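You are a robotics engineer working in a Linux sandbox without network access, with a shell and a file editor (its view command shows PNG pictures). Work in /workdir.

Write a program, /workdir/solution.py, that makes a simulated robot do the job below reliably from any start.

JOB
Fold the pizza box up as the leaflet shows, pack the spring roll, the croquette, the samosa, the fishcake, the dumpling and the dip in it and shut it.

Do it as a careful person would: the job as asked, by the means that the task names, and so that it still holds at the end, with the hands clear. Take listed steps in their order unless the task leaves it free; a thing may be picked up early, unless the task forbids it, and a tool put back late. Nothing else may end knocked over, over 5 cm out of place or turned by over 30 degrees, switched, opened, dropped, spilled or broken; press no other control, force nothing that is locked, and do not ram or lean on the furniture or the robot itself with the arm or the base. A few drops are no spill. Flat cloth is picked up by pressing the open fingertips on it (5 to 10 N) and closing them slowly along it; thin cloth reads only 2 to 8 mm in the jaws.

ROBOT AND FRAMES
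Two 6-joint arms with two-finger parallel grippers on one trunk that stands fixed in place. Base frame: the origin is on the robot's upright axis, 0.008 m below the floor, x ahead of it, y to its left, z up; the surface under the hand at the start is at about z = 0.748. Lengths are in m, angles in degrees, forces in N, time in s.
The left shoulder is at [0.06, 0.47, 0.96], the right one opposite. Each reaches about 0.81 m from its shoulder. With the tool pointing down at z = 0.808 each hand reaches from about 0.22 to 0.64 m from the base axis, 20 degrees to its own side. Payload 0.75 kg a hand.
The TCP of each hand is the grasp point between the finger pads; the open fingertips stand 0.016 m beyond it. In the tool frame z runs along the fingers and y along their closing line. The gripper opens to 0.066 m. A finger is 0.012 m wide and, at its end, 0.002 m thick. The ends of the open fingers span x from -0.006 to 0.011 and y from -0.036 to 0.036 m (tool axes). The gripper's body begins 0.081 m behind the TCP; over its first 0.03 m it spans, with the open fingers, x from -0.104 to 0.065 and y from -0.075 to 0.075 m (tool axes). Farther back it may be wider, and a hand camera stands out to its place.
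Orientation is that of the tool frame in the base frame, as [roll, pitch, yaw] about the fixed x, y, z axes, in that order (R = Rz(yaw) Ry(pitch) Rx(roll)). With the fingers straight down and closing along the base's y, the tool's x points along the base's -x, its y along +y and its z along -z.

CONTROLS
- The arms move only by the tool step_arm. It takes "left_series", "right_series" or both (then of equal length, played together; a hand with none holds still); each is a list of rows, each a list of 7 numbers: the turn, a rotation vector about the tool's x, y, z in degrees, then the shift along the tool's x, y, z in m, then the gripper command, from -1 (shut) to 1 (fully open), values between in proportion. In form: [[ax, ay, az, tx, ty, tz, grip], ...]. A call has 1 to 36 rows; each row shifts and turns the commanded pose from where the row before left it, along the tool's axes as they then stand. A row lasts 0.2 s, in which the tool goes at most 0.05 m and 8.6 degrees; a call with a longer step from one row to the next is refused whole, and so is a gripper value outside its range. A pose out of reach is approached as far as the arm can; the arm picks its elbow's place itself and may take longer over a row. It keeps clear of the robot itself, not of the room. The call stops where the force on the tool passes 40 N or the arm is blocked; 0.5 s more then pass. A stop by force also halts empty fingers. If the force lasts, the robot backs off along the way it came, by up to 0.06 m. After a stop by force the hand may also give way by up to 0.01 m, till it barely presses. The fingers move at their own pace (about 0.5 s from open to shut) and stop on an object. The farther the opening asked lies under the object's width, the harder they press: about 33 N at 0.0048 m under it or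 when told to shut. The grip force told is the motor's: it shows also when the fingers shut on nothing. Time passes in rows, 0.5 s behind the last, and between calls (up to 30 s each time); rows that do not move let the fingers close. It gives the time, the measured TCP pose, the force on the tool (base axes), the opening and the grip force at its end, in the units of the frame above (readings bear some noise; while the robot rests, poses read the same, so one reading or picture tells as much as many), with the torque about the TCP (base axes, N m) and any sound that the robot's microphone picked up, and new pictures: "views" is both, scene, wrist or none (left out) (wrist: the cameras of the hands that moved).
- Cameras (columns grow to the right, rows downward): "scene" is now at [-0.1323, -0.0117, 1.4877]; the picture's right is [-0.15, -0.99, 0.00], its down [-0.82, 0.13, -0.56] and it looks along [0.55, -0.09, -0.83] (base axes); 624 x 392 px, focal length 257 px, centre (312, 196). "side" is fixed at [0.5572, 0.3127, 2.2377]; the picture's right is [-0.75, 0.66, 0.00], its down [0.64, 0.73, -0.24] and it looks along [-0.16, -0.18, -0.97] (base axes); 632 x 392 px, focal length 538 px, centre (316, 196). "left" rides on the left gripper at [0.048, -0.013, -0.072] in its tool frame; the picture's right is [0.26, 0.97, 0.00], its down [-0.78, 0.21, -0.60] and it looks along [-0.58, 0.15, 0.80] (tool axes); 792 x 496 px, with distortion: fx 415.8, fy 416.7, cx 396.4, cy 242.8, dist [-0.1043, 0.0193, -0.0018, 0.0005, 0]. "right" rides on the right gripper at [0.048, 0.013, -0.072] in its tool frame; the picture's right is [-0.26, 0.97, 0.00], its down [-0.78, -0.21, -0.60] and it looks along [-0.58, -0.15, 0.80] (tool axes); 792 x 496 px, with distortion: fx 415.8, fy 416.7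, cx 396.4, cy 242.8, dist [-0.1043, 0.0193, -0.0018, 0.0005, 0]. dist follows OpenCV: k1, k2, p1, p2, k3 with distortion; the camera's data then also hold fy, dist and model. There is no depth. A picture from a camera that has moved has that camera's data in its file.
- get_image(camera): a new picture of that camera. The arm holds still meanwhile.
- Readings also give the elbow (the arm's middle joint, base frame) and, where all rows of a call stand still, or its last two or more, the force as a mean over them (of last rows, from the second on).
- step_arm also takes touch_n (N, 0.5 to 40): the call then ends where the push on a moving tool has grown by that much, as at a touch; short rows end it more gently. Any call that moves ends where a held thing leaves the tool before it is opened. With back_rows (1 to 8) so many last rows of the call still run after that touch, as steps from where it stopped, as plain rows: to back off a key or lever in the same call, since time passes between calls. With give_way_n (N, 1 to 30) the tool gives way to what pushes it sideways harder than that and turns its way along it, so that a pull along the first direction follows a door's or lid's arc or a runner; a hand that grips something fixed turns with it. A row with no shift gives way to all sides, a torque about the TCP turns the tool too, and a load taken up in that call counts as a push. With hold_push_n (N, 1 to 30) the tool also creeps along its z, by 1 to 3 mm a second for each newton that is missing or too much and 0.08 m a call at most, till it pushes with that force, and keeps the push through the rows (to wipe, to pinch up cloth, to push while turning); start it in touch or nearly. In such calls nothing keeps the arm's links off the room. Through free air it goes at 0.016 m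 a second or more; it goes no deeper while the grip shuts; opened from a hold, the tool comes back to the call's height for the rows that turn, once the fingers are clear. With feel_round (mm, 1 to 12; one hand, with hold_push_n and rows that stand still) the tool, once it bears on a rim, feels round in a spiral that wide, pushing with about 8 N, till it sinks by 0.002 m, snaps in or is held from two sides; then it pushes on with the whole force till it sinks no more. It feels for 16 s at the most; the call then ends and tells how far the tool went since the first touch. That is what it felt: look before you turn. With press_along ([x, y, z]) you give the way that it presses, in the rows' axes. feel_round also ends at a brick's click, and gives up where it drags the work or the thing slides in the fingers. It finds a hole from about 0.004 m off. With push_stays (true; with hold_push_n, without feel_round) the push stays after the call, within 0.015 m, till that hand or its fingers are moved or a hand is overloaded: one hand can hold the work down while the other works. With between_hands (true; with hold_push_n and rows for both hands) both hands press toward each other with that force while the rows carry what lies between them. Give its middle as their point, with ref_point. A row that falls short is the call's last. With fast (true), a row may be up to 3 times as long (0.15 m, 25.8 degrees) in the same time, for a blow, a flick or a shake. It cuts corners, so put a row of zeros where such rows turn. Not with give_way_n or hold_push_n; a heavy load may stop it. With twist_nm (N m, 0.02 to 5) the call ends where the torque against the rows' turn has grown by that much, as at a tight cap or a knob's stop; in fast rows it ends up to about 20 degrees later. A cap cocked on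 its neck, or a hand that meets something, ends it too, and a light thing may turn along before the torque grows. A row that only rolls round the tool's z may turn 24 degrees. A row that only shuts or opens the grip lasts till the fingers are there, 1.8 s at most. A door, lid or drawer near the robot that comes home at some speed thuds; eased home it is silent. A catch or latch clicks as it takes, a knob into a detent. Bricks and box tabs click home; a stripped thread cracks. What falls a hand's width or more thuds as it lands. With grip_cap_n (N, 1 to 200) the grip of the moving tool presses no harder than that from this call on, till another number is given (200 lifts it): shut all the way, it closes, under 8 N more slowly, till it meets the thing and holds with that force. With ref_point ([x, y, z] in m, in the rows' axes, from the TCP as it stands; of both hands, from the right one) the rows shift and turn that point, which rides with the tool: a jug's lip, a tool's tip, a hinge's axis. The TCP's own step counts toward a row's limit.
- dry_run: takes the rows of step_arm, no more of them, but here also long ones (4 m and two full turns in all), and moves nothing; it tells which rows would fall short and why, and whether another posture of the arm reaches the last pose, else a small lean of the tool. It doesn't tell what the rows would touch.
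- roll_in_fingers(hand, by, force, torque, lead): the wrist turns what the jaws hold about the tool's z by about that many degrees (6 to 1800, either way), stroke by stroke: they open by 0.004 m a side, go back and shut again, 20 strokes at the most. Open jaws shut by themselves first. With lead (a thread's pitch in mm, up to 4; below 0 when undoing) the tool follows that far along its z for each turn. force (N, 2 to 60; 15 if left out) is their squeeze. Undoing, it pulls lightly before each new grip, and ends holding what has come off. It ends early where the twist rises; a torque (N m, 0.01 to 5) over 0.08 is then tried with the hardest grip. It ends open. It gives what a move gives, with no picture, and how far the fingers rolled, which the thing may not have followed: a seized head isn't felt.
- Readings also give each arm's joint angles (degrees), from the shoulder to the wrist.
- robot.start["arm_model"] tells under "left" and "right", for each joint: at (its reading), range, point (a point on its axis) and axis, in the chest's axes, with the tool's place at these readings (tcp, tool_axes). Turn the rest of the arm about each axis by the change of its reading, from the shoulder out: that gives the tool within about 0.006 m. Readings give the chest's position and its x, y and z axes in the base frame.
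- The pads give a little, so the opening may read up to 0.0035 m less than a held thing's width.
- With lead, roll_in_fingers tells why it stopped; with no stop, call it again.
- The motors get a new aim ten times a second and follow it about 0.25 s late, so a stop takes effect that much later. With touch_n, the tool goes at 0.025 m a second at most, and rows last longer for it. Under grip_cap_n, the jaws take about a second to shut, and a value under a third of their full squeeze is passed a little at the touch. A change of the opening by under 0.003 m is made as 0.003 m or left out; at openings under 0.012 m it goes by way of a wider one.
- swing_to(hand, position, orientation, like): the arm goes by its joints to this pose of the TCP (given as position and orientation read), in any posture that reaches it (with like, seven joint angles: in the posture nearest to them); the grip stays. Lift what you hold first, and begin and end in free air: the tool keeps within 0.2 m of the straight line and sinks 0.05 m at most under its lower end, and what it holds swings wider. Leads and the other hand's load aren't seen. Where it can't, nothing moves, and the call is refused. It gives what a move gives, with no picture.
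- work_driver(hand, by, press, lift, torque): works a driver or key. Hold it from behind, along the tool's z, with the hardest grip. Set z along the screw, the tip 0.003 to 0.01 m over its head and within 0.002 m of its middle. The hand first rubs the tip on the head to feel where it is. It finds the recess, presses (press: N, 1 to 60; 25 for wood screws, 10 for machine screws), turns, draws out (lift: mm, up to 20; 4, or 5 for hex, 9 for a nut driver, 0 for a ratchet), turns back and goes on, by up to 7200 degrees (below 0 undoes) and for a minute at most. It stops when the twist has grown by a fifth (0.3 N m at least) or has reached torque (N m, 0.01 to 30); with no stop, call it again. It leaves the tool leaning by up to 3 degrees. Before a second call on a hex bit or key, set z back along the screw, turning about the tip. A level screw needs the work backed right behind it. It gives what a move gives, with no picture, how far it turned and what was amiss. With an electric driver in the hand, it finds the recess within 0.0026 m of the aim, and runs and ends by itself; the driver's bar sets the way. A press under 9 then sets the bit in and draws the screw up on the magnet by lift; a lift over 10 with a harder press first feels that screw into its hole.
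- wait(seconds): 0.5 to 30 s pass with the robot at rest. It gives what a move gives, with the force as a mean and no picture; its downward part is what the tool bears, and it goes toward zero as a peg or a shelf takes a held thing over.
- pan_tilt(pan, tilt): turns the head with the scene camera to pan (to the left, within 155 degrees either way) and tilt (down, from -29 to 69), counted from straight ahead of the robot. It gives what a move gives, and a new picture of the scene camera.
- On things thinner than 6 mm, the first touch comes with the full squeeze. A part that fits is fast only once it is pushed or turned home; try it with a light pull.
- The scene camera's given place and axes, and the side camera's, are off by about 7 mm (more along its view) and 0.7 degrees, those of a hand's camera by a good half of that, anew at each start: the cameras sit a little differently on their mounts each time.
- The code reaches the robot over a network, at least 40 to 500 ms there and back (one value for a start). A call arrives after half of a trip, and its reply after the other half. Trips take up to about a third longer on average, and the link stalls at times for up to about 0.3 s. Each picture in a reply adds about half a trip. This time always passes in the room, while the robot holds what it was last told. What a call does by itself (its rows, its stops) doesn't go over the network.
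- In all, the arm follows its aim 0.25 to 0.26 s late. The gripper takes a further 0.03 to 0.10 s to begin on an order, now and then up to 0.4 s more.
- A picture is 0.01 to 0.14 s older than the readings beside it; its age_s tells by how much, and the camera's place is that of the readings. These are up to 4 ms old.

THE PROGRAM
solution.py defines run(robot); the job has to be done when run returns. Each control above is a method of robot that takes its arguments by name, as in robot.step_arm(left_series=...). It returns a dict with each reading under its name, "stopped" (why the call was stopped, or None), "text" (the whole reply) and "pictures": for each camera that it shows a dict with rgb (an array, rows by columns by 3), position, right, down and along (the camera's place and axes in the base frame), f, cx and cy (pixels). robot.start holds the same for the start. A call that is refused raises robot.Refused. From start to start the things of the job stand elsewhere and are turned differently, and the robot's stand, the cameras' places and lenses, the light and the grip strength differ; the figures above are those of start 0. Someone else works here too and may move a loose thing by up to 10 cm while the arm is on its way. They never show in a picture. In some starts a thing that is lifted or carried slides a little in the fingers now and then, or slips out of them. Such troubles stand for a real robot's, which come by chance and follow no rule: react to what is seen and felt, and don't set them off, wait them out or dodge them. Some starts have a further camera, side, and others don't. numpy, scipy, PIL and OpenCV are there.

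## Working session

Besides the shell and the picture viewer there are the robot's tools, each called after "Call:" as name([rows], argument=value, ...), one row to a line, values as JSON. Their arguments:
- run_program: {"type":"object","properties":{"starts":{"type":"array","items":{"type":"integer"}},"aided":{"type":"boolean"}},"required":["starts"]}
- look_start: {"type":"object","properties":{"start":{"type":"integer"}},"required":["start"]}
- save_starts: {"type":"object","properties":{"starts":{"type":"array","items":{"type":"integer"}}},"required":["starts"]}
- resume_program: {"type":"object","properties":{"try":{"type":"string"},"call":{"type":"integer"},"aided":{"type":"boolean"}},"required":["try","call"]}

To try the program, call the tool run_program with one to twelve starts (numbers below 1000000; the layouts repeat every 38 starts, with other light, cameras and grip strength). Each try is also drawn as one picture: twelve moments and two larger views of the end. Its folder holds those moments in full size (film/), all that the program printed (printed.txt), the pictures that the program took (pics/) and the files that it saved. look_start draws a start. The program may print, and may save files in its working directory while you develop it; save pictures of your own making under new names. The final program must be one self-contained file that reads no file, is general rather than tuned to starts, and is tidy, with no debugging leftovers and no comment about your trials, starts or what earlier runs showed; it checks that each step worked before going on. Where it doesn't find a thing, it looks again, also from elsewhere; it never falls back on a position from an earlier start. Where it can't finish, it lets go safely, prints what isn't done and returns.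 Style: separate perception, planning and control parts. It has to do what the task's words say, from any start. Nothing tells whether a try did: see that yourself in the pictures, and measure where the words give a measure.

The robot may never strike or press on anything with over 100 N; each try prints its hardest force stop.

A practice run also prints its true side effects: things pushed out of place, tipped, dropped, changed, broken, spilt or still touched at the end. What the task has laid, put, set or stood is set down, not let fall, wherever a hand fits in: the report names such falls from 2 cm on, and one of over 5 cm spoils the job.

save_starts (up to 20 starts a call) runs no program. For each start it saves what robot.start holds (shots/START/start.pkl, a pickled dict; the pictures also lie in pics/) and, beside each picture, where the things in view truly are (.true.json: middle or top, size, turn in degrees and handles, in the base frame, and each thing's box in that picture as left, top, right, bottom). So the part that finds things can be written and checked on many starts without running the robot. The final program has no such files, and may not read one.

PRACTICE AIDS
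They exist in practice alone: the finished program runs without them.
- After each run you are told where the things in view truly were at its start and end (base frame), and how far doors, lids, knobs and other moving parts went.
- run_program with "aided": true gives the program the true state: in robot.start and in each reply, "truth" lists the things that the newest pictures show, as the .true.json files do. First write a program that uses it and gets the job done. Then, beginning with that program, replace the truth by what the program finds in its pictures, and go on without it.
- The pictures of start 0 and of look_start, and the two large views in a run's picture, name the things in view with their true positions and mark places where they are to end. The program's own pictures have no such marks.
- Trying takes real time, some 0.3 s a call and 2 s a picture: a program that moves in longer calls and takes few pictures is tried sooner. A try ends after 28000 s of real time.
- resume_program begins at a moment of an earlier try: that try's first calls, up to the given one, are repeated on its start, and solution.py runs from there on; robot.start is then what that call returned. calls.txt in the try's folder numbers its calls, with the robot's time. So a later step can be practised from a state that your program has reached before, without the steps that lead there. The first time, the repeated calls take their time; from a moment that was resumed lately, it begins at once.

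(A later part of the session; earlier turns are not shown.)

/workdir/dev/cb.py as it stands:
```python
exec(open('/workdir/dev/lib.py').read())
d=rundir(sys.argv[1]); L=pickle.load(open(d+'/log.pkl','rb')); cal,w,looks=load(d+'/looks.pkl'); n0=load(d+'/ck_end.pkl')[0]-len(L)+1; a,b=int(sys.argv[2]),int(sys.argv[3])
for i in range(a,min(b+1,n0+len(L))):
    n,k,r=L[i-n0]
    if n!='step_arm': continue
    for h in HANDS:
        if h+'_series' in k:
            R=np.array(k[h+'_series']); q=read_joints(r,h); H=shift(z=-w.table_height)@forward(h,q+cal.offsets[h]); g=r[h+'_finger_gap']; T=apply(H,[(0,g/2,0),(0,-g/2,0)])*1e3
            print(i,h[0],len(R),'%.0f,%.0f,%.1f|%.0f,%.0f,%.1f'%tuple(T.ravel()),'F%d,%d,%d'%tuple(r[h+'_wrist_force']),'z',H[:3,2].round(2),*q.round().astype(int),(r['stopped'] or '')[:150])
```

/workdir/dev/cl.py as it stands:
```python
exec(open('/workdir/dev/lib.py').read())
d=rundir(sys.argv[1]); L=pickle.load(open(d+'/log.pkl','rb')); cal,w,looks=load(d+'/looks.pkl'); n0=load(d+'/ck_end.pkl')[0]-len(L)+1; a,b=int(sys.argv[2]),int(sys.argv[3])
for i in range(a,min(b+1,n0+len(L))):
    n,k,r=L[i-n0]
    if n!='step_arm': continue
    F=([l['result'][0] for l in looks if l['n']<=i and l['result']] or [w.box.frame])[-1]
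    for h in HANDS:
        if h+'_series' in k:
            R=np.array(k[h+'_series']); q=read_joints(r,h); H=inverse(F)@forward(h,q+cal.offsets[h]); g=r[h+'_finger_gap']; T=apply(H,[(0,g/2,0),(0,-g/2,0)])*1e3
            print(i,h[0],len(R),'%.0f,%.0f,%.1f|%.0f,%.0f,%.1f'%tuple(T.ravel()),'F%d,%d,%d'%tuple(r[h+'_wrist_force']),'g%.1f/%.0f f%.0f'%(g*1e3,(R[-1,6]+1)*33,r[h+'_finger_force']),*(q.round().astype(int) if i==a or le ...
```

```bash
cd /workdir; cat runs/108_start271/out.txt | cut -c1-200 | sed -n 1,220p
```

```text
[26] share board 0.96 0.62
[26] share leaflet 0.85 0.56
[59] foods 0 spr62:? cro70:? sam78:? fis80:? dum80:? dip92:?
[63] look 0 box 641 303 y-58.2
[63] survey box 641 303 y-58.2 leaf 834 118 -42 off [-0.5 -0.1  0.2 -0.  -2.4 -1.6] [-0.5 -0.1  0.  -0.1  0.8 -1.2] di du fi sa cr sp
[63] CK 0 t=127 real=167
[78] blocked settle 7 10
[107] blocked settle 5 4
[112] blocked settle 8 7
[127] blocked settle 3 10
[136] shove right 370 -49 750 -> 458 -95 750 lag -1 0 1 goal 551 -142 745 170
[145] board 556 -144 745 170 0.60 3 astray 89
[145] CK 1 t=242 real=410
[151] look 1 box 641 304 y-58.3
[151] ready l[nfe,0,0,1] l[ns,0.1,9,1]
[165] [-5 g61.6 f8 F11][3 g61.2 f6 F19][11 g60.8 f5 F19][20 g60.1 f7 F19][29 g59.4 f6 F14][38 g58.0 f6 F17]
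[173] look 2 FAIL the near front ear was not seen clearly box 641 304 y-58.3 nfe=0
[178] look 3 box 645 305 y-58.5 nfe=24
[183] look 4 box 648 306 y-58.6
[183] ready l[ns,0.1,9,1]
[200] [-6 g58.3 f13 F17][2 g58.0 f13 F24][11 g57.2 f13 F23][20 g52.2 f10 F20][29 g47.2 f10 F17][38 g46.8 f13 F17]
[208] look 5 box 651 304 y-58.7 ns=19
[213] look 6 box 649 302 y-58.8
[213] ready l[ns,0.07,0,-1]
[228] [-1 g61.9 f12 F21][6 g60.8 f12 F21][14 g55.4 f10 F20][22 g47.9 f8 F18][30 g44.3 f13 F15][38 g44.3 f13 F15]
[236] look 7 box 651 298 y-58.9 ns=31
[236] ready l[ns,0.07,0,-1]
[251] [-1 g58.3 f12 F20][6 g50.4 f4 F19][13 g41.4 f0 F20][21 g32.0 f1 F14][28 g31.7 f0 F14][36 g32.8 f3 F15]
[259] look 8 box 654 292 y-58.8 ns=53
[259] MOVE l[ns,0,0,-1] to 550 237 48
[264] look 9 box 655 291 y-58.8
[277] blocked settle 5 4
[283] look 10 box 563 244 y48.6 ns=56
[288] look 11 box 563 244 y48.7
[288] ready l[ns,-0.05,0,-1]
[293] grip gap 0.0036
[302] look 12 box 564 241 y48.5 ns=81
[302] MOVE l[ns,0,0,-1] to 550 237 48
[307] look 13 box 565 241 y48.7
[322] look 14 box 553 235 y47.9 ns=83
[327] look 15 box 550 237 y48.0
[327] ready l[fbe,0,0,-1] l[fs,0.1,9,1]
[340] [-5 g62.6 f5 F12][1 g62.3 f7 F18][9 g61.9 f7 F16][16 g61.6 f5 F18][24 g60.5 f6 F15][32 g58.3 f5 F12]
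[348] look 16 box 553 234 y47.5 fbe=22
[353] look 17 box 555 232 y47.3
[353] ready l[fs,0.1,9,1]
[369] [-2 g62.6 f13 F18][5 g62.3 f13 F16][13 g61.6 f12 F19][21 g51.5 f0 F14][29 g41.0 f0 F13][38 g29.9 f0 F18]
[377] look 18 box 558 237 y47.0 fs=8
[382] look 19 box 559 237 y46.9
[382] ready l[fs,0.07,0,1]
[395] [-2 g61.2 f13 F16][5 g60.5 f13 F17][13 g59.8 f12 F18][21 g51.1 f4 F16][29 g47.5 f13 F14][38 g47.5 f13 F16]
[403] look 20 box 556 234 y47.1 fs=21
[403] ready l[fs,0.07,0,1]
[415] [-1 g56.9 f10 F15][6 g50.4 f9 F15][14 g44.3 f7 F14][22 g43.6 f12 F13][30 g43.2 f12 F13][38 g42.8 f13 F20]
[423] look 21 box 556 232 y47.9 fs=34
[423] ready l[fs,0.07,0,1]
[428] blocked settle 2 3
[438] [-1 g52.2 f6 F16][6 g42.5 f0 F15][14 g32.8 f0 F16][22 g32.4 f0 F13][30 g32.8 f0 F10][38 g32.8 f0 F20]
[446] look 22 box 560 237 y48.0 fs=58
[451] look 23 box 559 237 y48.1
[451] ready l[fs,0.05,0,1]
[457] blocked settle 4 5
[468] look 24 box 563 240 y48.1 fs=84
[468] CK 2 t=806 real=945
[468] MOVE l[ns,0,0,-1] to 538 275 -48
[473] look 25 box 563 238 y48.2
[487] look 26 box 537 275 y-48.1 ns=83 fs=82
[493] look 27 box 539 275 y-47.9
[505] look 28 box 539 278 y-48.0
[505] ready l[nfe,-0.005,-90,-1,0.04] r[0.07,90,0,-0.19,45]
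[516] look 29 box 539 277 y-48.2 ns=82 nfe=94
[525] look 30 box 538 275 y-48.1
[535] look 31 box 538 277 y-48.2
[535] ready l[ffe,0.005,90,-1,0.04] r[0,0,0,-0.19,45]
[546] look 32 box 540 278 y-48.3 fs=84 ffe=92
[551] look 33 box 540 277 y-48.4
[551] ready l[nbe,0.005,90,1,0.04] r[0,0,0,-0.19,45]
[556] blocked settle 2 4
[566] look 34 box 541 275 y-48.9 ns=80 nbe=93
[569] MOVE l[ns,-0.05,-30,-1] to 338 12 -16
[576] look 35 box 544 273 y-49.0
[590] look 36 box 337 11 y-15.9 ns=84 fs=83
[596] look 37 box 336 11 y-15.7
[607] look 38 box 339 14 y-15.4
[607] ready l[fbe,-0.005,-90,1,0.04] r[0.07,90,0,-0.19,45]
[622] look 39 box 337 14 y-14.8 fs=79 fbe=96
[622] CK 3 t=1160 real=1382
[631] look 40 box 333 16 y-15.2
[642] look 41 FAIL the box was not seen clearly box 333 16 y-15.2
[646] look 42 FAIL the box was not seen clearly box 333 16 y-15.2
[650] look 43 box 329 15 y-15.4
[652] ready r[0.068,180,0] l[fs,0.04,0,1] l[-0.068,180,0] l[-0.063,180,0] l[-0.04,90,0]
[668] look 44 box 331 21 y-15.1
[673] STOPPED stopped in row 4 (left hand): the held thing left the tool; the commanded pose is now the measured one
[675] STOPPED stopped in row 3 (left hand): the held thing left the tool; the commanded pose is now the measured one
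[677] EXC [('fold_front', 2460), ('pinch_front', 2411), ('sink_to', 2404)] Setback('the fingers do not get down beside the front wall')
[692] look 45 box 334 21 y-12.1 fw=49 wt=75 iw=82
[697] look 46 box 332 26 y-11.9
[702] blocked settle 3 3
[712] look 47 FAIL the box was not seen clearly box 332 26 y-11.9
[716] look 48 FAIL the box was not seen clearly box 332 26 y-11.9
[720] look 49 FAIL the box was not seen clearly box 332 26 y-11.9
[724] look 50 FAIL the box was not seen clearly box 332 26 y-11.9
[724] EXC [('fold_front', 2457), ('get_ready', 2162), ('hover', 2141), ('look', 2101), ('track_box', 980)] Setback('the box was not seen clearly')
[739] look 51 FAIL the box was not seen clearly box 332 26 y-11.9
[743] look 52 box 324 21 y-12.0
[749] look 53 box 326 27 y-11.9
[762] look 54 FAIL the box was not seen clearly box 326 27 y-11.9
[766] look 55 FAIL the box was not seen clearly box 326 27 y-11.9
[770] look 56 FAIL the box was not seen clearly box 326 27 y-11.9
[774] look 57 FAIL the box was not seen clearly box 326 27 y-11.9
[774] EXC [('fold_front', 2457), ('get_ready', 2162), ('hover', 2141), ('look', 2101), ('track_box', 980)] Setback('the box was not seen clearly')
[789] look 58 FAIL the box was not seen clearly box 326 27 y-11.9
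[794] look 59 box 325 25 y-12.1
[799] look 60 box 320 28 y-11.9
[812] look 61 FAIL the box was not seen clearly box 320 28 y-11.9
[816] look 62 FAIL the box was not seen clearly box 320 28 y-11.9
[820] look 63 FAIL the box was not seen clearly box 320 28 y-11.9
[824] look 64 FAIL the box was not seen clearly box 320 28 y-11.9
[824] EXC [('fold_front', 2457), ('get_ready', 2162), ('hover', 2141), ('look', 2101), ('track_box', 980)] Setback('the box was not seen clearly')
[839] look 65 FAIL the box was not seen clearly box 320 28 y-11.9
[843] look 66 FAIL the box was not seen clearly box 320 28 y-11.9
[847] look 67 box 314 25 y-12.4
[847] MOVE l[fs,0.05,0,1] to 325 12 -8
[853] look 68 FAIL the box was not seen clearly box 314 25 y-12.4
[857] look 69 FAIL the box was not seen clearly box 314 25 y-12.4
[861] look 70 FAIL the box was not seen clearly box 314 25 y-12.4
[865] look 71 FAIL the box was not seen clearly box 314 25 y-12.4
[865] EXC [('fold_front', 2457), ('get_ready', 2154), ('move_box', 2216), ('lead_box', 2225), ('hover', 2141), ('look', 2101), ('track_box', 980)] Setback('the box was not seen clearly')
[877] look 72 FAIL the box was not seen clearly box 314 25 y-12.4
[882] look 73 box 320 26 y-12.4
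[882] MOVE l[fs,0.05,0,1] to 325 12 -8
[887] look 74 FAIL the box was not seen clearly box 320 26 y-12.4
[891] look 75 FAIL the box was not seen clearly box 320 26 y-12.4
[895] look 76 FAIL the box was not seen clearly box 320 26 y-12.4
[899] look 77 box 320 26 y-12.2
[906] blocked settle 2 7
[913] blocked settle 4 3
[919] look 78 box 324 15 y-8.1 ns=82 fs=83
[924] look 79 box 324 15 y-8.0
[939] look 80 FAIL the box was not seen clearly box 324 15 y-8.0
[944] look 81 FAIL the box was not seen clearly box 324 15 y-8.0
[948] look 82 FAIL the box was not seen clearly box 324 15 y-8.0
[952] look 83 FAIL the box was not seen clearly box 324 15 y-8.0
[952] EXC [('fold_front', 2457), ('get_ready', 2162), ('hover', 2141), ('look', 2101), ('track_box', 980)] Setback('the box was not seen clearly')
[967] look 84 box 325 15 y-8.0
[972] look 85 box 325 16 y-7.9
[985] look 86 FAIL the box was not seen clearly box 325 16 y-7.9
[990] look 87 FAIL the box was not seen clearly box 325 16 y-7.9
[994] look 88 box 314 11 y-8.5
[996] ready r[0.068,180,0] l[fs,0.04,0,1] l[-0.068,180,0] l[-0.063,180,0] l[-0.04,90,0]
[1012] look 89 box 320 9 y-7.8
[1016] look 90 box 324 6 y-6.9
[1026] STOPPED stopped in row 4 (left hand): the held thing left the tool; the commanded pose is now the measured one
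[1028] STOPPED stopped in row 3 (left hand): the held thing left the tool; the commanded pose is now the measured one
[1030] STOPPED stopped in row 3 (left hand): the held thing left the tool; the commanded pose is now the measured one
[1032] EXC [('fold_front', 2460), ('pinch_front', 2415), ('move', 1934)] Setback("a pose is out of the left arm's reach")
[1047] look 91 box 335 24 y-7.5 fw=49 wt=79 iw=82
[1052] look 92 box 335 27 y-7.4
[1064] look 93 FAIL the box was not seen clearly box 335 27 y-7.4
[1069] look 94 FAIL the box was not seen clearly box 335 27 y-7.4
[1073] look 95 FAIL the box was not seen clearly box 335 27 y-7.4
[1077] look 96 box 330 24 y-7.5
[1079] ready r[0.068,180,0] l[fs,0.04,0,1] l[-0.068,180,0] l[-0.063,180,0] l[-0.04,90,0]
[1096] look 97 box 333 33 y-6.8
[1100] look 98 box 333 35 y-6.5
[1105] blocked settle 2 4
[1109] STOPPED stopped in row 4 (left hand): the held thing left the tool; the commanded pose is now the measured one
[1111] STOPPED stopped in row 4 (left hand): the held thing left the tool; the commanded pose is now the measured one
[1113] STOPPED stopped in row 3 (left hand): the held thing left the tool; the commanded pose is now the measured one
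[1115] STOPPED stopped in row 3 (left hand): the held thing left the tool; the commanded pose is now the measured one
[1152] look 99 box 339 38 y-6.7 fw=50 wt=68 iw=35
[1159] look 100 box 339 40 y-6.9
[1159] MOVE l[fs,0.05,0,1] to 325 12 -8
[1164] look 101 box 339 40 y-6.9
[1179] look 102 box 323 14 y-8.1 ns=85 fs=84
[1184] look 103 box 323 13 y-8.0
[1196] look 104 box 319 13 y-8.0
[1196] ready r[0.068,180,0] l[fs,0.04,0,1] l[-0.068,180,0] l[-0.063,180,0] l[-0.04,90,0]
[1212] look 105 box 322 13 y-8.0
[1219] STOPPED stopped in row 3 (left hand): the held thing left the tool; the commanded pose is now the measured one
[1235] STOPPED stopped in row 2 (left hand): the held thing left the tool; the commanded pose is now the measured one
[1241] STOPPED stopped in row 3 (left hand): the held thing left the tool; the commanded pose is now the measured one
[1242] STOPPED stopped in row 1 (left hand): the held thing left the tool; the commanded pose is now the measured one
[1260] look 106 box 325 17 y-8.1 fw=50 wt=65 iw=38
[1267] look 107 box 324 19 y-8.2
[1272] look 108 box 325 19 y-8.2
[1287] look 109 box 318 19 y-8.3
[1287] ready r[0.068,180,0] l[fs,0.04,0,1] l[-0.068,180,0] l[-0.063,180,0] l[-0.04,90,0]
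[1304] look 110 box 323 20 y-8.0
[1309] blocked settle 4 3
[1335] STOPPED stopped in row 3 (left hand): the held thing left the tool; the commanded pose is now the measured one
[1353] look 111 box 331 31 y-8.5 fw=52 wt=19 iw=82
[1360] look 112 box 327 29 y-8.5
[1360] EXC [('fold_front', 2456), ('attempts', 2257)] Setback('the tabs of the front wall do not click in')
[1368] look 113 box 327 29 y-8.6
[1373] look 114 box 329 31 y-8.6
[1386] look 115 FAIL the box was not seen clearly box 329 31 y-8.6
[1391] look 116 box 323 29 y-9.4
[1393] ready r[0.068,180,0] l[fs,0.04,0,1] l[-0.068,180,0] l[-0.063,180,0] l[-0.04,90,0]
[1412] look 117 FAIL the box was not seen clearly box 323 29 y-9.4
[1417] blocked settle 2 5
[1421] STOPPED stopped in row 4 (left hand): the held thing left the tool; the commanded pose is now the measured one
[1434] STOPPED stopped in row 3 (left hand): the held thing left the tool; the commanded pose is now the measured one
[1462] look 118 box 336 33 y-10.0 fw=49 wt=65 iw=37
[1469] look 119 box 334 34 y-10.1
[1469] MOVE l[fs,0.05,0,1] to 325 12 -8
[1474] look 120 box 336 34 y-10.2
[1489] look 121 box 322 11 y-8.2 ns=82 fs=84
[1494] look 122 box 321 10 y-8.2
[1509] look 123 box 315 12 y-8.5
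[1509] ready r[0.068,180,0] l[fs,0.04,0,1] l[-0.068,180,0] l[-0.063,180,0] l[-0.04,90,0]
[1526] look 124 box 320 11 y-7.7
[1542] STOPPED stopped in row 2 (left hand): the held thing left the tool; the commanded pose is now the measured one
[1548] STOPPED stopped in row 2 (left hand): the held thing left the tool; the commanded pose is now the measured one
[1554] STOPPED stopped in row 3 (left hand): the held thing left the tool; the commanded pose is now the measured one
[1577] look 125 box 324 16 y-8.1 fw=49 wt=83 iw=20
[1584] look 126 box 324 17 y-8.2
[1589] look 127 box 323 16 y-8.2
[1602] look 128 box 316 18 y-8.8
```

```bash
cd /workdir; cat src/k_board.py; cat src/d_zshove.py
```

```text
# ===========================================================================
# Control: making room on a cramped table, and tidying up
# ===========================================================================

def shove_board(bench, shove):
    """Shoves the board and then finds it anew."""
    world, arm = bench.world, bench.arms[shove.side]
    above, behind, end, *away = shove.poses
    bench.rest(bench.arms[OTHER[shove.side]])
    bench.travel(arm, above, FULL_GAP)
    for pose in shift(z=0.008) @ behind, behind, *between(behind, end, 0.005, 5):
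        arm.move(pose)
        arm.settle(0.002)  # the push bends the arm, which would take the fingertips off the thin edge
    dbg('shove',shove.side,mm(place(behind)),'->',mm(place(end)),'lag',mm(place(arm.hand)-place(end)),'goal',mm(place(shove.goal)),round(yaw_of(shove.goal))) #DBG
    arm.move(*away)
    world.update_board(shove.goal)
    bench.rest(bench.arms["left"])
    arm, views = bench.arms["right"], bench.rig.views(["scene"])
    for q in most_varied(bench.viewpoints(arm, [place(world.board)], 0.33, (-15, 5, 25, 40)), [arm.joints], 2):
        bench.travel(arm, forward(arm.side, q), FULL_GAP)
        views += bench.rig.views([arm.side])
    world.update_board(find_board(views, world.table_height, yaw_of(world.board)))
    dbg('board',mm(place(world.board)),round(yaw_of(world.board)),'%.2f'%SCORES['board'],len(views),'astray',mm(world.astray(world.board))) #DBG


def make_room(bench):
    """Where the board leaves the hands no place to work on the box, it is shoved aside for the while."""
    for _ in range(3):
        shove = shove_aside(bench.planner)
        if shove is None:
            return
        shove_board(bench, shove)


def put_board_back(bench):
    world = bench.world
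    for _ in attempts(lambda: world.astray(world.board) < IN_PLACE, "the board does not get back", 5):
        if shove := shove_back(bench.planner):
            shove_board(bench, shove)
        else:
            bench.lead_box(*clearing_move(bench.planner))


# ===========================================================================
# Planning: getting the board out of the way and back
# ===========================================================================

IN_PLACE = 0.04  # how far from where it first lay the board may be left
Shove = namedtuple("Shove", "side poses goal")  # hand poses down behind the board, along and up again; the board's last frame


def shoves(planner, distances):
    """Ways to shove the board by an edge with both open fingers, the shortest first.

    The hand heads for the board's middle, squarely or a little askew, so that the board does not turn.
    """
    board, things = planner.world.board, planner.things() + [(solid, 0) for solid in planner.world.box.solids]
    for distance, skew, heading in product(distances, (0, -0.3, 0.3), range(0, 360, 90)):
        axis, half = board @ turn(Z, heading), (BOARD_OUTLINE @ turn(Z, heading)[:2, 0]).max()
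        goal = shift(*axis[:3, :2] @ (distance, skew * distance)) @ board
        along = np.array([-0.02, -0.02, distance - 0.005, distance - 0.02, distance - 0.02]) - half
        keys = axis @ shift(along, skew * along, [0.075, 0.005, 0.005, 0.01, 0.075])
        options = [(side, keys @ turn(Y, lean) @ turn(Z, roll) @ DOWN)
                   for lean, side, roll in product((0, -15, 15, -30, 30, -45), HANDS, (0, 180))]
        eases = [min(*planner.ease(side, poses[:2], FULL_GAP, things), *planner.ease(side, poses[2:], FULL_GAP, things[:1]), 0.3)
                 * (np.ptp(joints_for(side, poses), axis=0).max() < 90) for side, poses in options]
        if max(eases) > 0 and board_room(planner, goal) > 0:
            yield Shove(*options[np.argmax(eases)], goal)


def board_room(planner, frame):
    """How much room the board has to spare at a frame; a corner may overhang the table a little."""
    rim = apply(frame, rim_of(BOARD_OUTLINE, 0.01)[0])
    solids = [*planner.world.box.solids, *ROBOT_BODY, LEAFLET.at(planner.world.leaflet)]
    return min(planner.on_map(0, rim).min() + 0.025, *[solid.distance(rim).min() for solid in solids]) - 0.008


def has_workplace(planner, least):
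    """Whether there are places where both hands get at the box, to roll the front over and to shut it."""
    world = copy(planner.world)
    for box, task in (TRAY.folded(dict.fromkeys(FRONT, 0)), front_task()), (lid_at(TRAY, 30, 5), closing_task()):
        world.box = box.placed(world.box.frame)
        if not len(Planner(world, planner.calibration).good_places([task], 0.0125, least, True)):
            return False
    return True


def shove_aside(planner):
    """The least shove of the board that makes room for the work, ample if it can; None if there is room, or if none helps."""
    if has_workplace(planner, 0):
        return None
    for least, shove in product((0.2, 0), shoves(planner, (0.03, 0.08, 0.12, 0.16, 0.2))):
        after = Planner(copy(planner.world), planner.calibration)
        after.world.update_board(shove.goal)
        spots = [place(frame) for frame in (shove.goal, *after.world.foods.values())]
        in_reach = cdist(spots, list(SHOULDER.values())).min(1).max() < 0.72
        if in_reach and has_workplace(after, least) and (after.world.astray(shove.goal) < IN_PLACE or shove_back(after)):
            return shove
    return None


def shove_back(planner):
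    """The shove that brings the board nearest to where it first lay; None if none gets near."""
    world = planner.world
    options = [shove for shove in shoves(planner, np.arange(0.015, 0.25, 0.005))
               if world.astray(shove.goal) < max(IN_PLACE - 0.003, 0.25 * world.astray(world.board))]
    return min(options, key=lambda shove: world.astray(shove.goal), default=None)


def clearing_move(planner):
    """The way to slide the shut box by its lid out of the board's way back, or most of that way, and its frames as it goes."""
    world, ways = planner.world, slide_ways((0,), 0, WALL_HEIGHT + CARD / 2)
    steps = np.array(sorted(product(*[np.arange(-0.3, 0.3, 0.005)] * 2, [0]), key=np.linalg.norm))
    frames = shift(*steps.T) @ world.box.frame
    rims = apply(frames, rim_of(PANELS["floor"].outline, 0.01)[0])
    for short_by, overhang in (0, 0), (IN_PLACE - 0.008, 0.03):
        track = [frame for frame in between(world.board, world.board_home, 0.003, 10) if world.astray(frame) >= short_by]
        rooms = [BOARD.at(frame).distance(rims).min(1) - 0.012 for frame in track]
        rooms += [planner.box_room(frames) + 0.004, planner.on_map(0, rims).min(1) + overhang]
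        for path in planner.box_paths(steps[np.min(rooms, axis=0) > 0][:100], False):
            merits = planner.rate([(way,) for way in ways], path).min(1)
            if merits.max() > 0:
                return ways[merits.argmax()], path
    raise Setback("the box can't be got out of the board's way")
```

```bash
cd /workdir; sed -n '/^def sink_to/,/^def fold_front/p' src/g_fold.py; sed -n '/^def fold_front/,$p' src/g_fold.py; python dev/cl.py 108_271 650 680
```

```text
def fold_front(bench):
    """The front is locked once its tabs have been heard to click."""
    for _ in attempts(lambda: bench.rig.clicks, "the tabs of the front wall do not click in"):
        wedge, _, pinch, _, press = bench.get_ready(front_task())
        bench.doubt = dict.fromkeys(FRONT, (0, 90))
        roll_front_over(bench, wedge)
        pinch_front(bench, pinch)
        if not bench.rig.clicks:
            bench.look(bench.arms[pinch.side])
        if bench.box.angles["front wall"] > 75:
            bench.doubt = dict.fromkeys(FRONT, (0, 90))
            press_tabs_in(bench, press)
        if not bench.rig.clicks:
            bench.stand_back(bench.arms[pinch.side])
    bench.expect(dict.fromkeys(SIDES + EARS[:2] + FRONT, 90))
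    bench.doubt = {}


651 r 34 27,-168,88.7|27,-168,88.7 F0,0,1 g0.0/0 f21 
652 r 24 75,-223,60.4|75,-223,60.4 F0,1,1 g0.0/0 f21 
653 r 3 68,-222,13.1|68,-222,13.1 F2,0,2 g0.0/0 f21 
654 l 2 106,43,28.2|104,43,28.2 F-4,5,3 g1.8/0 f27 
655 l 7 108,47,51.5|107,47,51.5 F0,0,-1 g1.8/0 f27 
656 r 6 67,-206,4.2|67,-206,4.2 F-1,-1,3 g0.0/0 f21 
657 l 5 111,48,28.6|109,48,28.6 F-7,10,3 g1.8/0 f27 
658 l 3 111,48,28.1|109,48,28.1 F-6,7,6 g1.8/0 f27 
659 l 3 111,48,28.1|109,48,28.1 F2,0,17 g1.8/0 f27 
660 r 12 68,-153,62.1|68,-153,62.1 F-2,-4,0 g0.0/0 f21 
661 r 3 68,-190,26.7|68,-152,61.9 F0,0,3 g51.8/52 f0 
662 r 19 71,-104,20.6|71,-66,57.0 F-4,-8,10 g52.6/52 f1 
663 l 2 111,49,28.1|109,49,28.1 F5,-4,-3 g1.8/0 f27 
664 l 3 131,49,28.0|91,48,28.0 F5,-6,0 g40.0/40 f0 
665 l 4 127,42,113.8|87,42,113.5 F0,0,-2 g40.0/40 f0 
669 l 18 -67,-131,85.6|-67,-69,85.9 F0,-1,1 g61.9/62 f0 
670 l 5 -67,-131,52.1|-67,-69,52.3 F0,0,1 g61.9/62 f0 
671 l 4 -68,-131,32.8|-68,-69,33.0 F0,1,7 g61.9/62 f0 
672 l 4 -68,-107,27.4|-68,-66,28.0 F0,-4,0 g40.7/40 f4 
673 l 4 -67,-105,22.2|-67,-71,22.6 F-1,2,0 g34.2/35 f2 stopped in row 4 (left hand): the held t
674 l 1 -66,-106,22.3|-66,-72,22.6 F2,-6,0 g34.2/35 f2 
675 l 4 -67,-106,16.3|-67,-74,16.6 F0,-2,0 g32.0/31 f2 stopped in row 3 (left hand): the held t
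676 l 2 -67,-109,16.9|-67,-78,16.9 F-1,7,0 g31.3/31 f2 
677 l 3 -66,-110,17.0|-66,-82,16.6 F-2,9,3 g28.4/29 f3 
678 l 3 -65,-121,17.1|-65,-73,16.2 F2,-4,1 g48.6/48 f0 
679 l 2 -66,-123,47.9|-66,-74,47.0 F0,0,-3 g48.6/48 f0 
680 l 3 -68,-121,88.9|-68,-72,87.9 F0,0,-4 g48.6/48 f0 
```

```bash
cd /workdir; grep -n "STOPPED\|shove\|board\|blocked" runs/108_start91/out.txt | tail -30 | cut -c1-200; python dev/cb.py 108_91 1125 1145
```

```text
8:[81] blocked settle 4 3
9:[86] blocked settle 4 3
10:[91] blocked settle 5 4
11:[113] shove right 508 -38 737 -> 435 -99 737 lag 0 1 1 goal 358 -163 732 40
12:[123] board 356 -160 732 43 0.38 3 astray 80
34:[261] blocked settle 10 10
45:[331] STOPPED stopped in row 5 (left hand): the held thing left the tool; the commanded pose is now the measured one
64:[439] blocked settle 4 5
83:[576] blocked settle 5 12
94:[654] blocked settle 2 3
95:[655] STOPPED stopped in row 5 (right hand): the held thing left the tool; the commanded pose is now the measured one
96:[659] STOPPED stopped in row 4 (left hand): the held thing left the tool; the commanded pose is now the measured one
97:[661] STOPPED stopped in row 4 (left hand): the held thing left the tool; the commanded pose is now the measured one
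98:[663] STOPPED stopped in row 3 (left hand): the held thing left the tool; the commanded pose is now the measured one
141:[908] blocked settle 6 7
184:[1085] blocked settle 3 5
185:[1088] STOPPED stopped in row 4 (right hand): the held thing left the tool; the commanded pose is now the measured one
190:[1140] STOPPED stopped in row 1 (right hand): the force on the tool passed its limit at 40 N (the readings are from after the
191:[1140] EXC [('put_board_back', 2814), ('shove_board', 2788), ('settle', 1969), ('stay', 1941), ('follow', 1896)] Setback('the right arm was stopped in row 1 (right hand): the force on the tool pas
193:[1172] blocked settle 4 4
194:[1178] blocked settle 4 4
195:[1179] blocked settle 8 8
196:[1180] STOPPED stopped in row 1 (right hand): the force on the tool passed its limit at 42 N (the readings are from after the
197:[1180] EXC [('put_board_back', 2814), ('shove_board', 2787), ('move', 1935), ('follow', 1896)] Setback('the right arm was stopped in row 1 (right hand): the force on the tool passed its limit at 4
199:[1211] STOPPED stopped in row 1 (right hand): the force on the tool passed its limit at 40 N (the readings are from after the
200:[1211] EXC [('put_board_back', 2814), ('shove_board', 2788), ('settle', 1969), ('stay', 1941), ('follow', 1896)] Setback('the right arm was stopped in row 1 (right hand): the force on the tool pas
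202:[1252] STOPPED stopped in row 1 (right hand): the force on the tool passed its limit at 40 N (the readings are from after the
203:[1252] EXC [('put_board_back', 2814), ('shove_board', 2787), ('move', 1935), ('follow', 1896)] Setback('the right arm was stopped in row 1 (right hand): the force on the tool passed its limit at 4
205:[1292] shove right 272 -238 737 -> 341 -174 737 lag -1 -1 0 goal 415 -106 732 43
206:[1302] board 420 -104 732 43 0.76 3 astray 8
1125 l 21 319,453,305.9|266,415,306.5 F3,-1,1 z [ 0.2  -0.29 -0.94] 7 -32 123 -20 78 63 
1126 r 20 252,-207,80.1|297,-256,79.9 F1,0,1 z [ 0.01  0.02 -1.  ] 47 10 127 0 42 5 
1127 r 4 248,-212,14.0|293,-260,14.0 F0,1,1 z [ 0.  0. -1.] 48 20 129 0 31 4 
1128 r 1 249,-216,11.8|294,-264,11.8 F-1,0,2 z [-0. -0. -1.] 47 21 129 0 31 4 
1129 r 1 250,-216,11.7|294,-265,11.8 F0,-1,-3 z [-0.   -0.01 -1.  ] 47 21 129 0 31 4 
1130 r 1 250,-213,14.1|295,-261,14.1 F0,0,-3 z [ 0.  0. -1.] 47 21 129 0 31 4 
1131 r 1 249,-213,7.0|295,-261,7.0 F-1,-2,1 z [ 0.  0. -1.] 47 22 129 0 30 4 
1132 r 1 250,-213,4.5|295,-261,4.5 F1,0,1 z [ 0.  0. -1.] 47 22 129 0 29 4 
1133 r 1 254,-208,5.2|299,-257,5.3 F-1,-2,2 z [ 0.01  0.   -1.  ] 47 23 127 0 30 4 
1134 r 1 253,-209,4.9|297,-258,4.7 F0,1,0 z [-0.  0. -1.] 47 23 128 0 30 4 
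1135 r 1 254,-207,5.2|299,-255,5.1 F-4,-2,3 z [-0. -0. -1.] 47 23 127 0 31 4 
1136 r 1 254,-207,5.1|299,-255,5.0 F-9,-7,8 z [-0.01 -0.01 -1.  ] 47 23 126 0 31 4 
1137 r 1 256,-207,4.9|299,-255,5.0 F-14,-9,16 z [-0.01 -0.01 -1.  ] 47 23 126 0 32 5 
1138 r 1 255,-207,5.0|299,-255,4.9 F-15,-8,18 z [-0.01 -0.01 -1.  ] 47 24 126 0 32 5 
1139 r 1 257,-206,4.9|301,-254,4.9 F-15,-10,20 z [-0.01 -0.01 -1.  ] 47 24 126 0 31 4 
1140 r 1 257,-207,4.8|302,-255,4.9 F-1,-1,0 z [-0.01 -0.01 -1.  ] 47 24 126 0 32 4 stopped in row 1 (right hand): the force on the tool passed its limit at 40 N (the readings are from after the stop); the commanded pose is now the me
1141 l 3 318,451,308.6|265,412,308.5 F2,2,2 z [ 0.22 -0.3  -0.93] 7 -33 123 -20 78 63 
1142 r 3 258,-205,5.4|302,-254,5.3 F-4,-4,3 z [-0.01 -0.01 -1.  ] 47 24 126 0 32 4 
1143 r 2 261,-203,36.1|305,-252,36.1 F0,0,-2 z [ 0.  0. -1.] 47 18 125 0 36 4 
1144 r 3 260,-204,75.8|305,-253,75.8 F0,0,-3 z [-0. -0. -1.] 47 12 124 0 44 4 
```

```bash
cd /workdir; cat src/e_arm.py
```

```text
# ===========================================================================
# Control: the arms
# ===========================================================================

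JOINT_STIFFNESS = np.array([80, 220, 200, 80, 100, 20])  # N m a radian
MOST_ROWS = 36
MOST_TRIM = 3  # degrees
FULL_SQUEEZE = 200  # as a cap, this leaves the jaws all their strength
EMPTY_GAP = 0.0008  # jaws that read less than this hold nothing


class Rig:
    """The robot's arms and cameras, and its newest readings."""

    def __init__(self, robot):
        self.robot, self.reply, self.calibration = robot, robot.start, Calibration()
        self.arms = {side: Arm(self, side) for side in HANDS}
        self.clicks = 0

    def call(self, control, **arguments):
        try:
            reply = getattr(self.robot, control)(**arguments)
        except self.robot.Refused as refusal:
            raise Setback(f"the robot refused {control}: {refusal}") from refusal
        self.clicks += reply.get("heard", "").count("click")
        return reply

    def wait(self, seconds):
        self.reply = self.call("wait", seconds=seconds)

    def views(self, cameras):
        self.wait(0.5)
        return [View(self.reply | self.call("get_image", camera=camera), camera, self.calibration) for camera in cameras]


class Arm:
    """Moves the true fingertips of one soft arm, allowing for sag, friction and wanted forces."""

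    def __init__(self, rig, side):
        self.rig, self.side = rig, side
        self.trim = np.zeros(6)  # what is left of the following error, learnt on the way
        self.heading = np.zeros(6)  # the way each joint last turned, from -1 to 1
        self.force, self.finger = np.zeros(3), 0
        self.gap_asked = FULL_GAP
        self.carrying = False  # whether it matters if a thing leaves the jaws
        self.stops = 0
        self.goal = self.read()  # joint angles as they should read
        self.command = forward(side, self.goal + self.give(self.goal)[0]) @ inverse(TIP)
        if np.linalg.norm(step_of(DOWN @ self.command)[:3]) < 3:
            self.command[:3, :3] = DOWN[:3, :3]

    def read(self):
        return read_joints(self.rig.reply, self.side)

    @property
    def offsets(self):
        return self.rig.calibration.offsets[self.side]

    @property
    def joints(self):
        return self.goal + self.offsets

    @property
    def aim(self):
        return forward(self.side, self.joints)

    @property
    def hand(self):
        return forward(self.side, self.read() + self.offsets)

    @property
    def gap(self):
        return self.rig.reply[f"{self.side}_finger_gap"]

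    @property
    def balls(self):
        return arm_balls(self.side, self.joints, self.gap)

    def fingertip(self, finger):
        return place(self.hand @ shift(y=finger * self.gap / 2))

    def finger_toward(self, direction):
        return np.sign(self.aim[:3, 1] @ direction)

    def give(self, q):
        """Lead that each joint needs against the arm's weight, and against its friction."""
        elbow, wrist, hand = arm_chain(self.side, q)
        load = (8.7 * elbow + 8.9 * wrist + 2.9 * place(hand) - 20.5 * SHOULDER[self.side]) @ turn(Z, q[0])[:3, 0]
        return np.array([0, 0.4 - 0.24 * load, -0.3, 0, 0, 0]), np.array([0.33, 0.11 * abs(load), 0.42, 0.05, 0.07, 0.3])

    def rows_to(self, q):
        """Rows that bring the read joint angles to q while the fingertips exert the present force."""
        self.heading = np.clip(self.heading + (q - self.goal) / 0.25, -1, 1)
        self.goal = q
        sag, friction = self.give(q)
        lead = friction * self.heading
        if self.force.any():
            points = place(forward(self.side, q + np.eye(7, 6) / 100) @ shift(y=self.finger * self.gap / 2))
            push = np.degrees((points[:6] - points[6]) @ self.force / np.radians(0.01) / JOINT_STIFFNESS)
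            lead = push + np.where(lead * push < 0, lead * np.exp(-(push / friction) ** 2), lead)
        rows, ahead = [], np.minimum(q + sag + lead + self.trim, JOINT_STOPS)
        for pose in between(self.command, forward(self.side, ahead) @ inverse(TIP), 0.049, 8.5):
            rows.append([*step_of(inverse(self.command) @ pose).tolist(), 2 * self.gap_asked / FULL_GAP - 1])
            self.command = pose
        return rows

    def follow(self, path, gap=None, squeeze=None, push=None, finger=None):
        """Goes through true joint angles.

        The jaws go to the gap with the squeeze (N) at most. The push (N, base axes) is built up on the way,
        at the finger on that side of the tool's y axis or, with 0, at both. What is left out stays as it was.
        """
        self.gap_asked = self.gap_asked if gap is None else float(np.clip(gap, 0, FULL_GAP))
        self.finger = self.finger if finger is None else finger
        options = {} if squeeze is None else {"grip_cap_n": float(squeeze)}
        steps = list(zip(path, np.linspace(self.force, self.force if push is None else push, len(path) + 1)[1:]))
        while steps:
            rows, sources, start = [], [], self.command
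            for i, (q, self.force) in enumerate(steps):
                rows += self.rows_to(q - self.offsets)
                sources += [i] * (len(rows) - len(sources))
                if len(rows) > MOST_ROWS - 4:
                    break
            self.rig.reply = reply = self.rig.call("step_arm", **{f"{self.side}_series": rows}, **options)
            trouble = reply["stopped"]
            if not trouble:
                steps = steps[sources[self.rows_run(start, rows) - 1] + 1:]
                continue
            self.take_stock()
            if self.carrying or "left the tool" not in trouble:
                self.force, self.stops = np.zeros(3), self.stops + 1
                raise Setback(f"the {self.side} arm was {trouble}")
            steps = steps[sources[min(int(re.search(r"row (\d+)", trouble)[1]), len(rows)) - 1]:]
        if not is_near(self.hand, self.aim, 0.03, 12): dbg('far lag',mm(self.lag),step_of(inverse(self.hand)@self.aim)[:3].round()) #DBG
        if not is_near(self.hand, self.aim, 0.06, 25):
            self.take_stock()
            raise Setback(f"the {self.side} hand fell far short of its aim")

    def rows_run(self, start, rows):
        """How many rows were run: one that falls short is its call's last, and the command stays where it got to."""
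        note = self.rig.reply.get(f"{self.side} hand out of reach, approached as far as the arm can", "")
        shortfall = re.search(r"row (\d+):.*? short by ([\d.]+) m and ([\d.]+) degrees", note)
        if not shortfall:
            return len(rows)
        *whole, last = np.array(rows)[:int(shortfall[1]), :6]
        length = np.linalg.norm(last[3:]) + np.linalg.norm(last[:3]) / 1000
        missing = float(shortfall[2]) + float(shortfall[3]) / 1000
        self.command = reduce(np.matmul, map(step_pose, [*whole, last * max(1 - missing / (length + 1e-9), 0)]), start)
        return len(whole) + 1

    def take_stock(self):
        """At a stop the robot commands the pose that it measures, from which the shoulder then sags."""
        self.goal = self.read()
        self.command = forward(self.side, self.goal + self.give(self.goal)[0] * (0, 0.68, 0, 0, 0, 0)) @ inverse(TIP)
        self.trim = np.zeros(6)

    def take_bearings(self):
        """Learns the following error in free air. One that is too large for sag means that a command was cut short."""
        self.trim += self.goal - self.read()
        if abs(self.trim).max() > MOST_TRIM:
            sag, friction = self.give(self.read())
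            self.command = forward(self.side, self.read() + sag + friction * self.heading) @ inverse(TIP)
            self.trim = np.zeros(6)

    def move(self, *poses, metres=0.02, degrees=5, **options):
        """Goes straight from pose to pose, by at most the given metres and degrees a row."""
        steps = [step for pair in zip((self.aim, *poses), poses) for step in between(*pair, metres, degrees)]
        path = joints_for(self.side, np.array(steps))
        if joint_margin(path - self.offsets).min() < -4 or abs(np.diff([self.joints, *path], axis=0)).max() > 180:
            raise Setback(f"a pose is out of the {self.side} arm's reach")
        self.follow(path, **options)

    def back_off(self, distance, **options):
        self.move(self.aim @ shift(z=-distance), **options)

    def stay(self, rows=3, **options):
        self.follow([self.joints] * rows, **options)

    @property
    def lag(self):
        return np.linalg.norm(place(self.hand) - place(self.aim))

    def is_held_up(self, by):
        return place(self.hand)[2] > place(self.aim)[2] + by

    @property
    def bearing(self):
        """With how many newtons the hand seems to rest on something."""
        return self.rig.reply[f"{self.side}_wrist_force"][2]

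    def ease_off(self, bearing):
        for _ in range(5):
            if self.bearing > bearing:
                self.move(shift(z=0.001) @ self.aim)

    def settle(self, within=0.0015, bearing=25):
        """Takes up the following error, unless the hand turns out to rest on something."""
        trim, first_lag = self.trim, self.lag
        for _ in range(4):
            if self.lag < within or self.bearing > bearing:
                break
            lag = self.goal - self.read()
            self.trim = np.clip(self.trim + lag * [0.8, 0.8, 0.8, 0.5, 0.5, 0.5], -MOST_TRIM, MOST_TRIM)
            self.heading = np.clip(self.heading + lag / 0.15, -1, 1)
            self.stay(1)
        if self.lag > max(0.75 * first_lag, within, 0.003):
            dbg('blocked settle',mm(first_lag),mm(self.lag)) #DBG
            self.trim = trim

    def press(self, push, finger=0):
        """Builds up a push on what the fingertips touch, at the depth where they are found to bear."""
        self.stay(push=0.4 * push, finger=finger)
        short = (self.fingertip(finger) - place(self.aim @ shift(y=finger * self.gap / 2))) @ unit(push)
        self.move(*[shift(*short * unit(push)) @ self.aim] * 3, push=push)
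        missing = (push + self.rig.reply[f"{self.side}_wrist_force"]) @ unit(push)
        if missing > 3:
            self.stay(push=push + missing * unit(push))

    def shut(self, squeeze):
        """Closes the jaws till they come to rest."""
        for _ in range(6):
            before = self.gap
            self.stay(4, gap=0, squeeze=squeeze)
            if self.gap < CARD or self.gap > before - 0.0005:
                return

    def grip_card(self):
        self.shut(FULL_SQUEEZE)
        if not EMPTY_GAP < self.gap < 0.012:
            raise Setback(f"the {self.side} hand missed the card")

    def let_go(self, gap):
        """Stops pushing before the jaws open, so that the fingers neither jump nor drag."""
        if self.force.any():
            self.move(*[shift(z=0.003) @ self.aim] * 2, push=0)
        self.stay(gap=gap)
```

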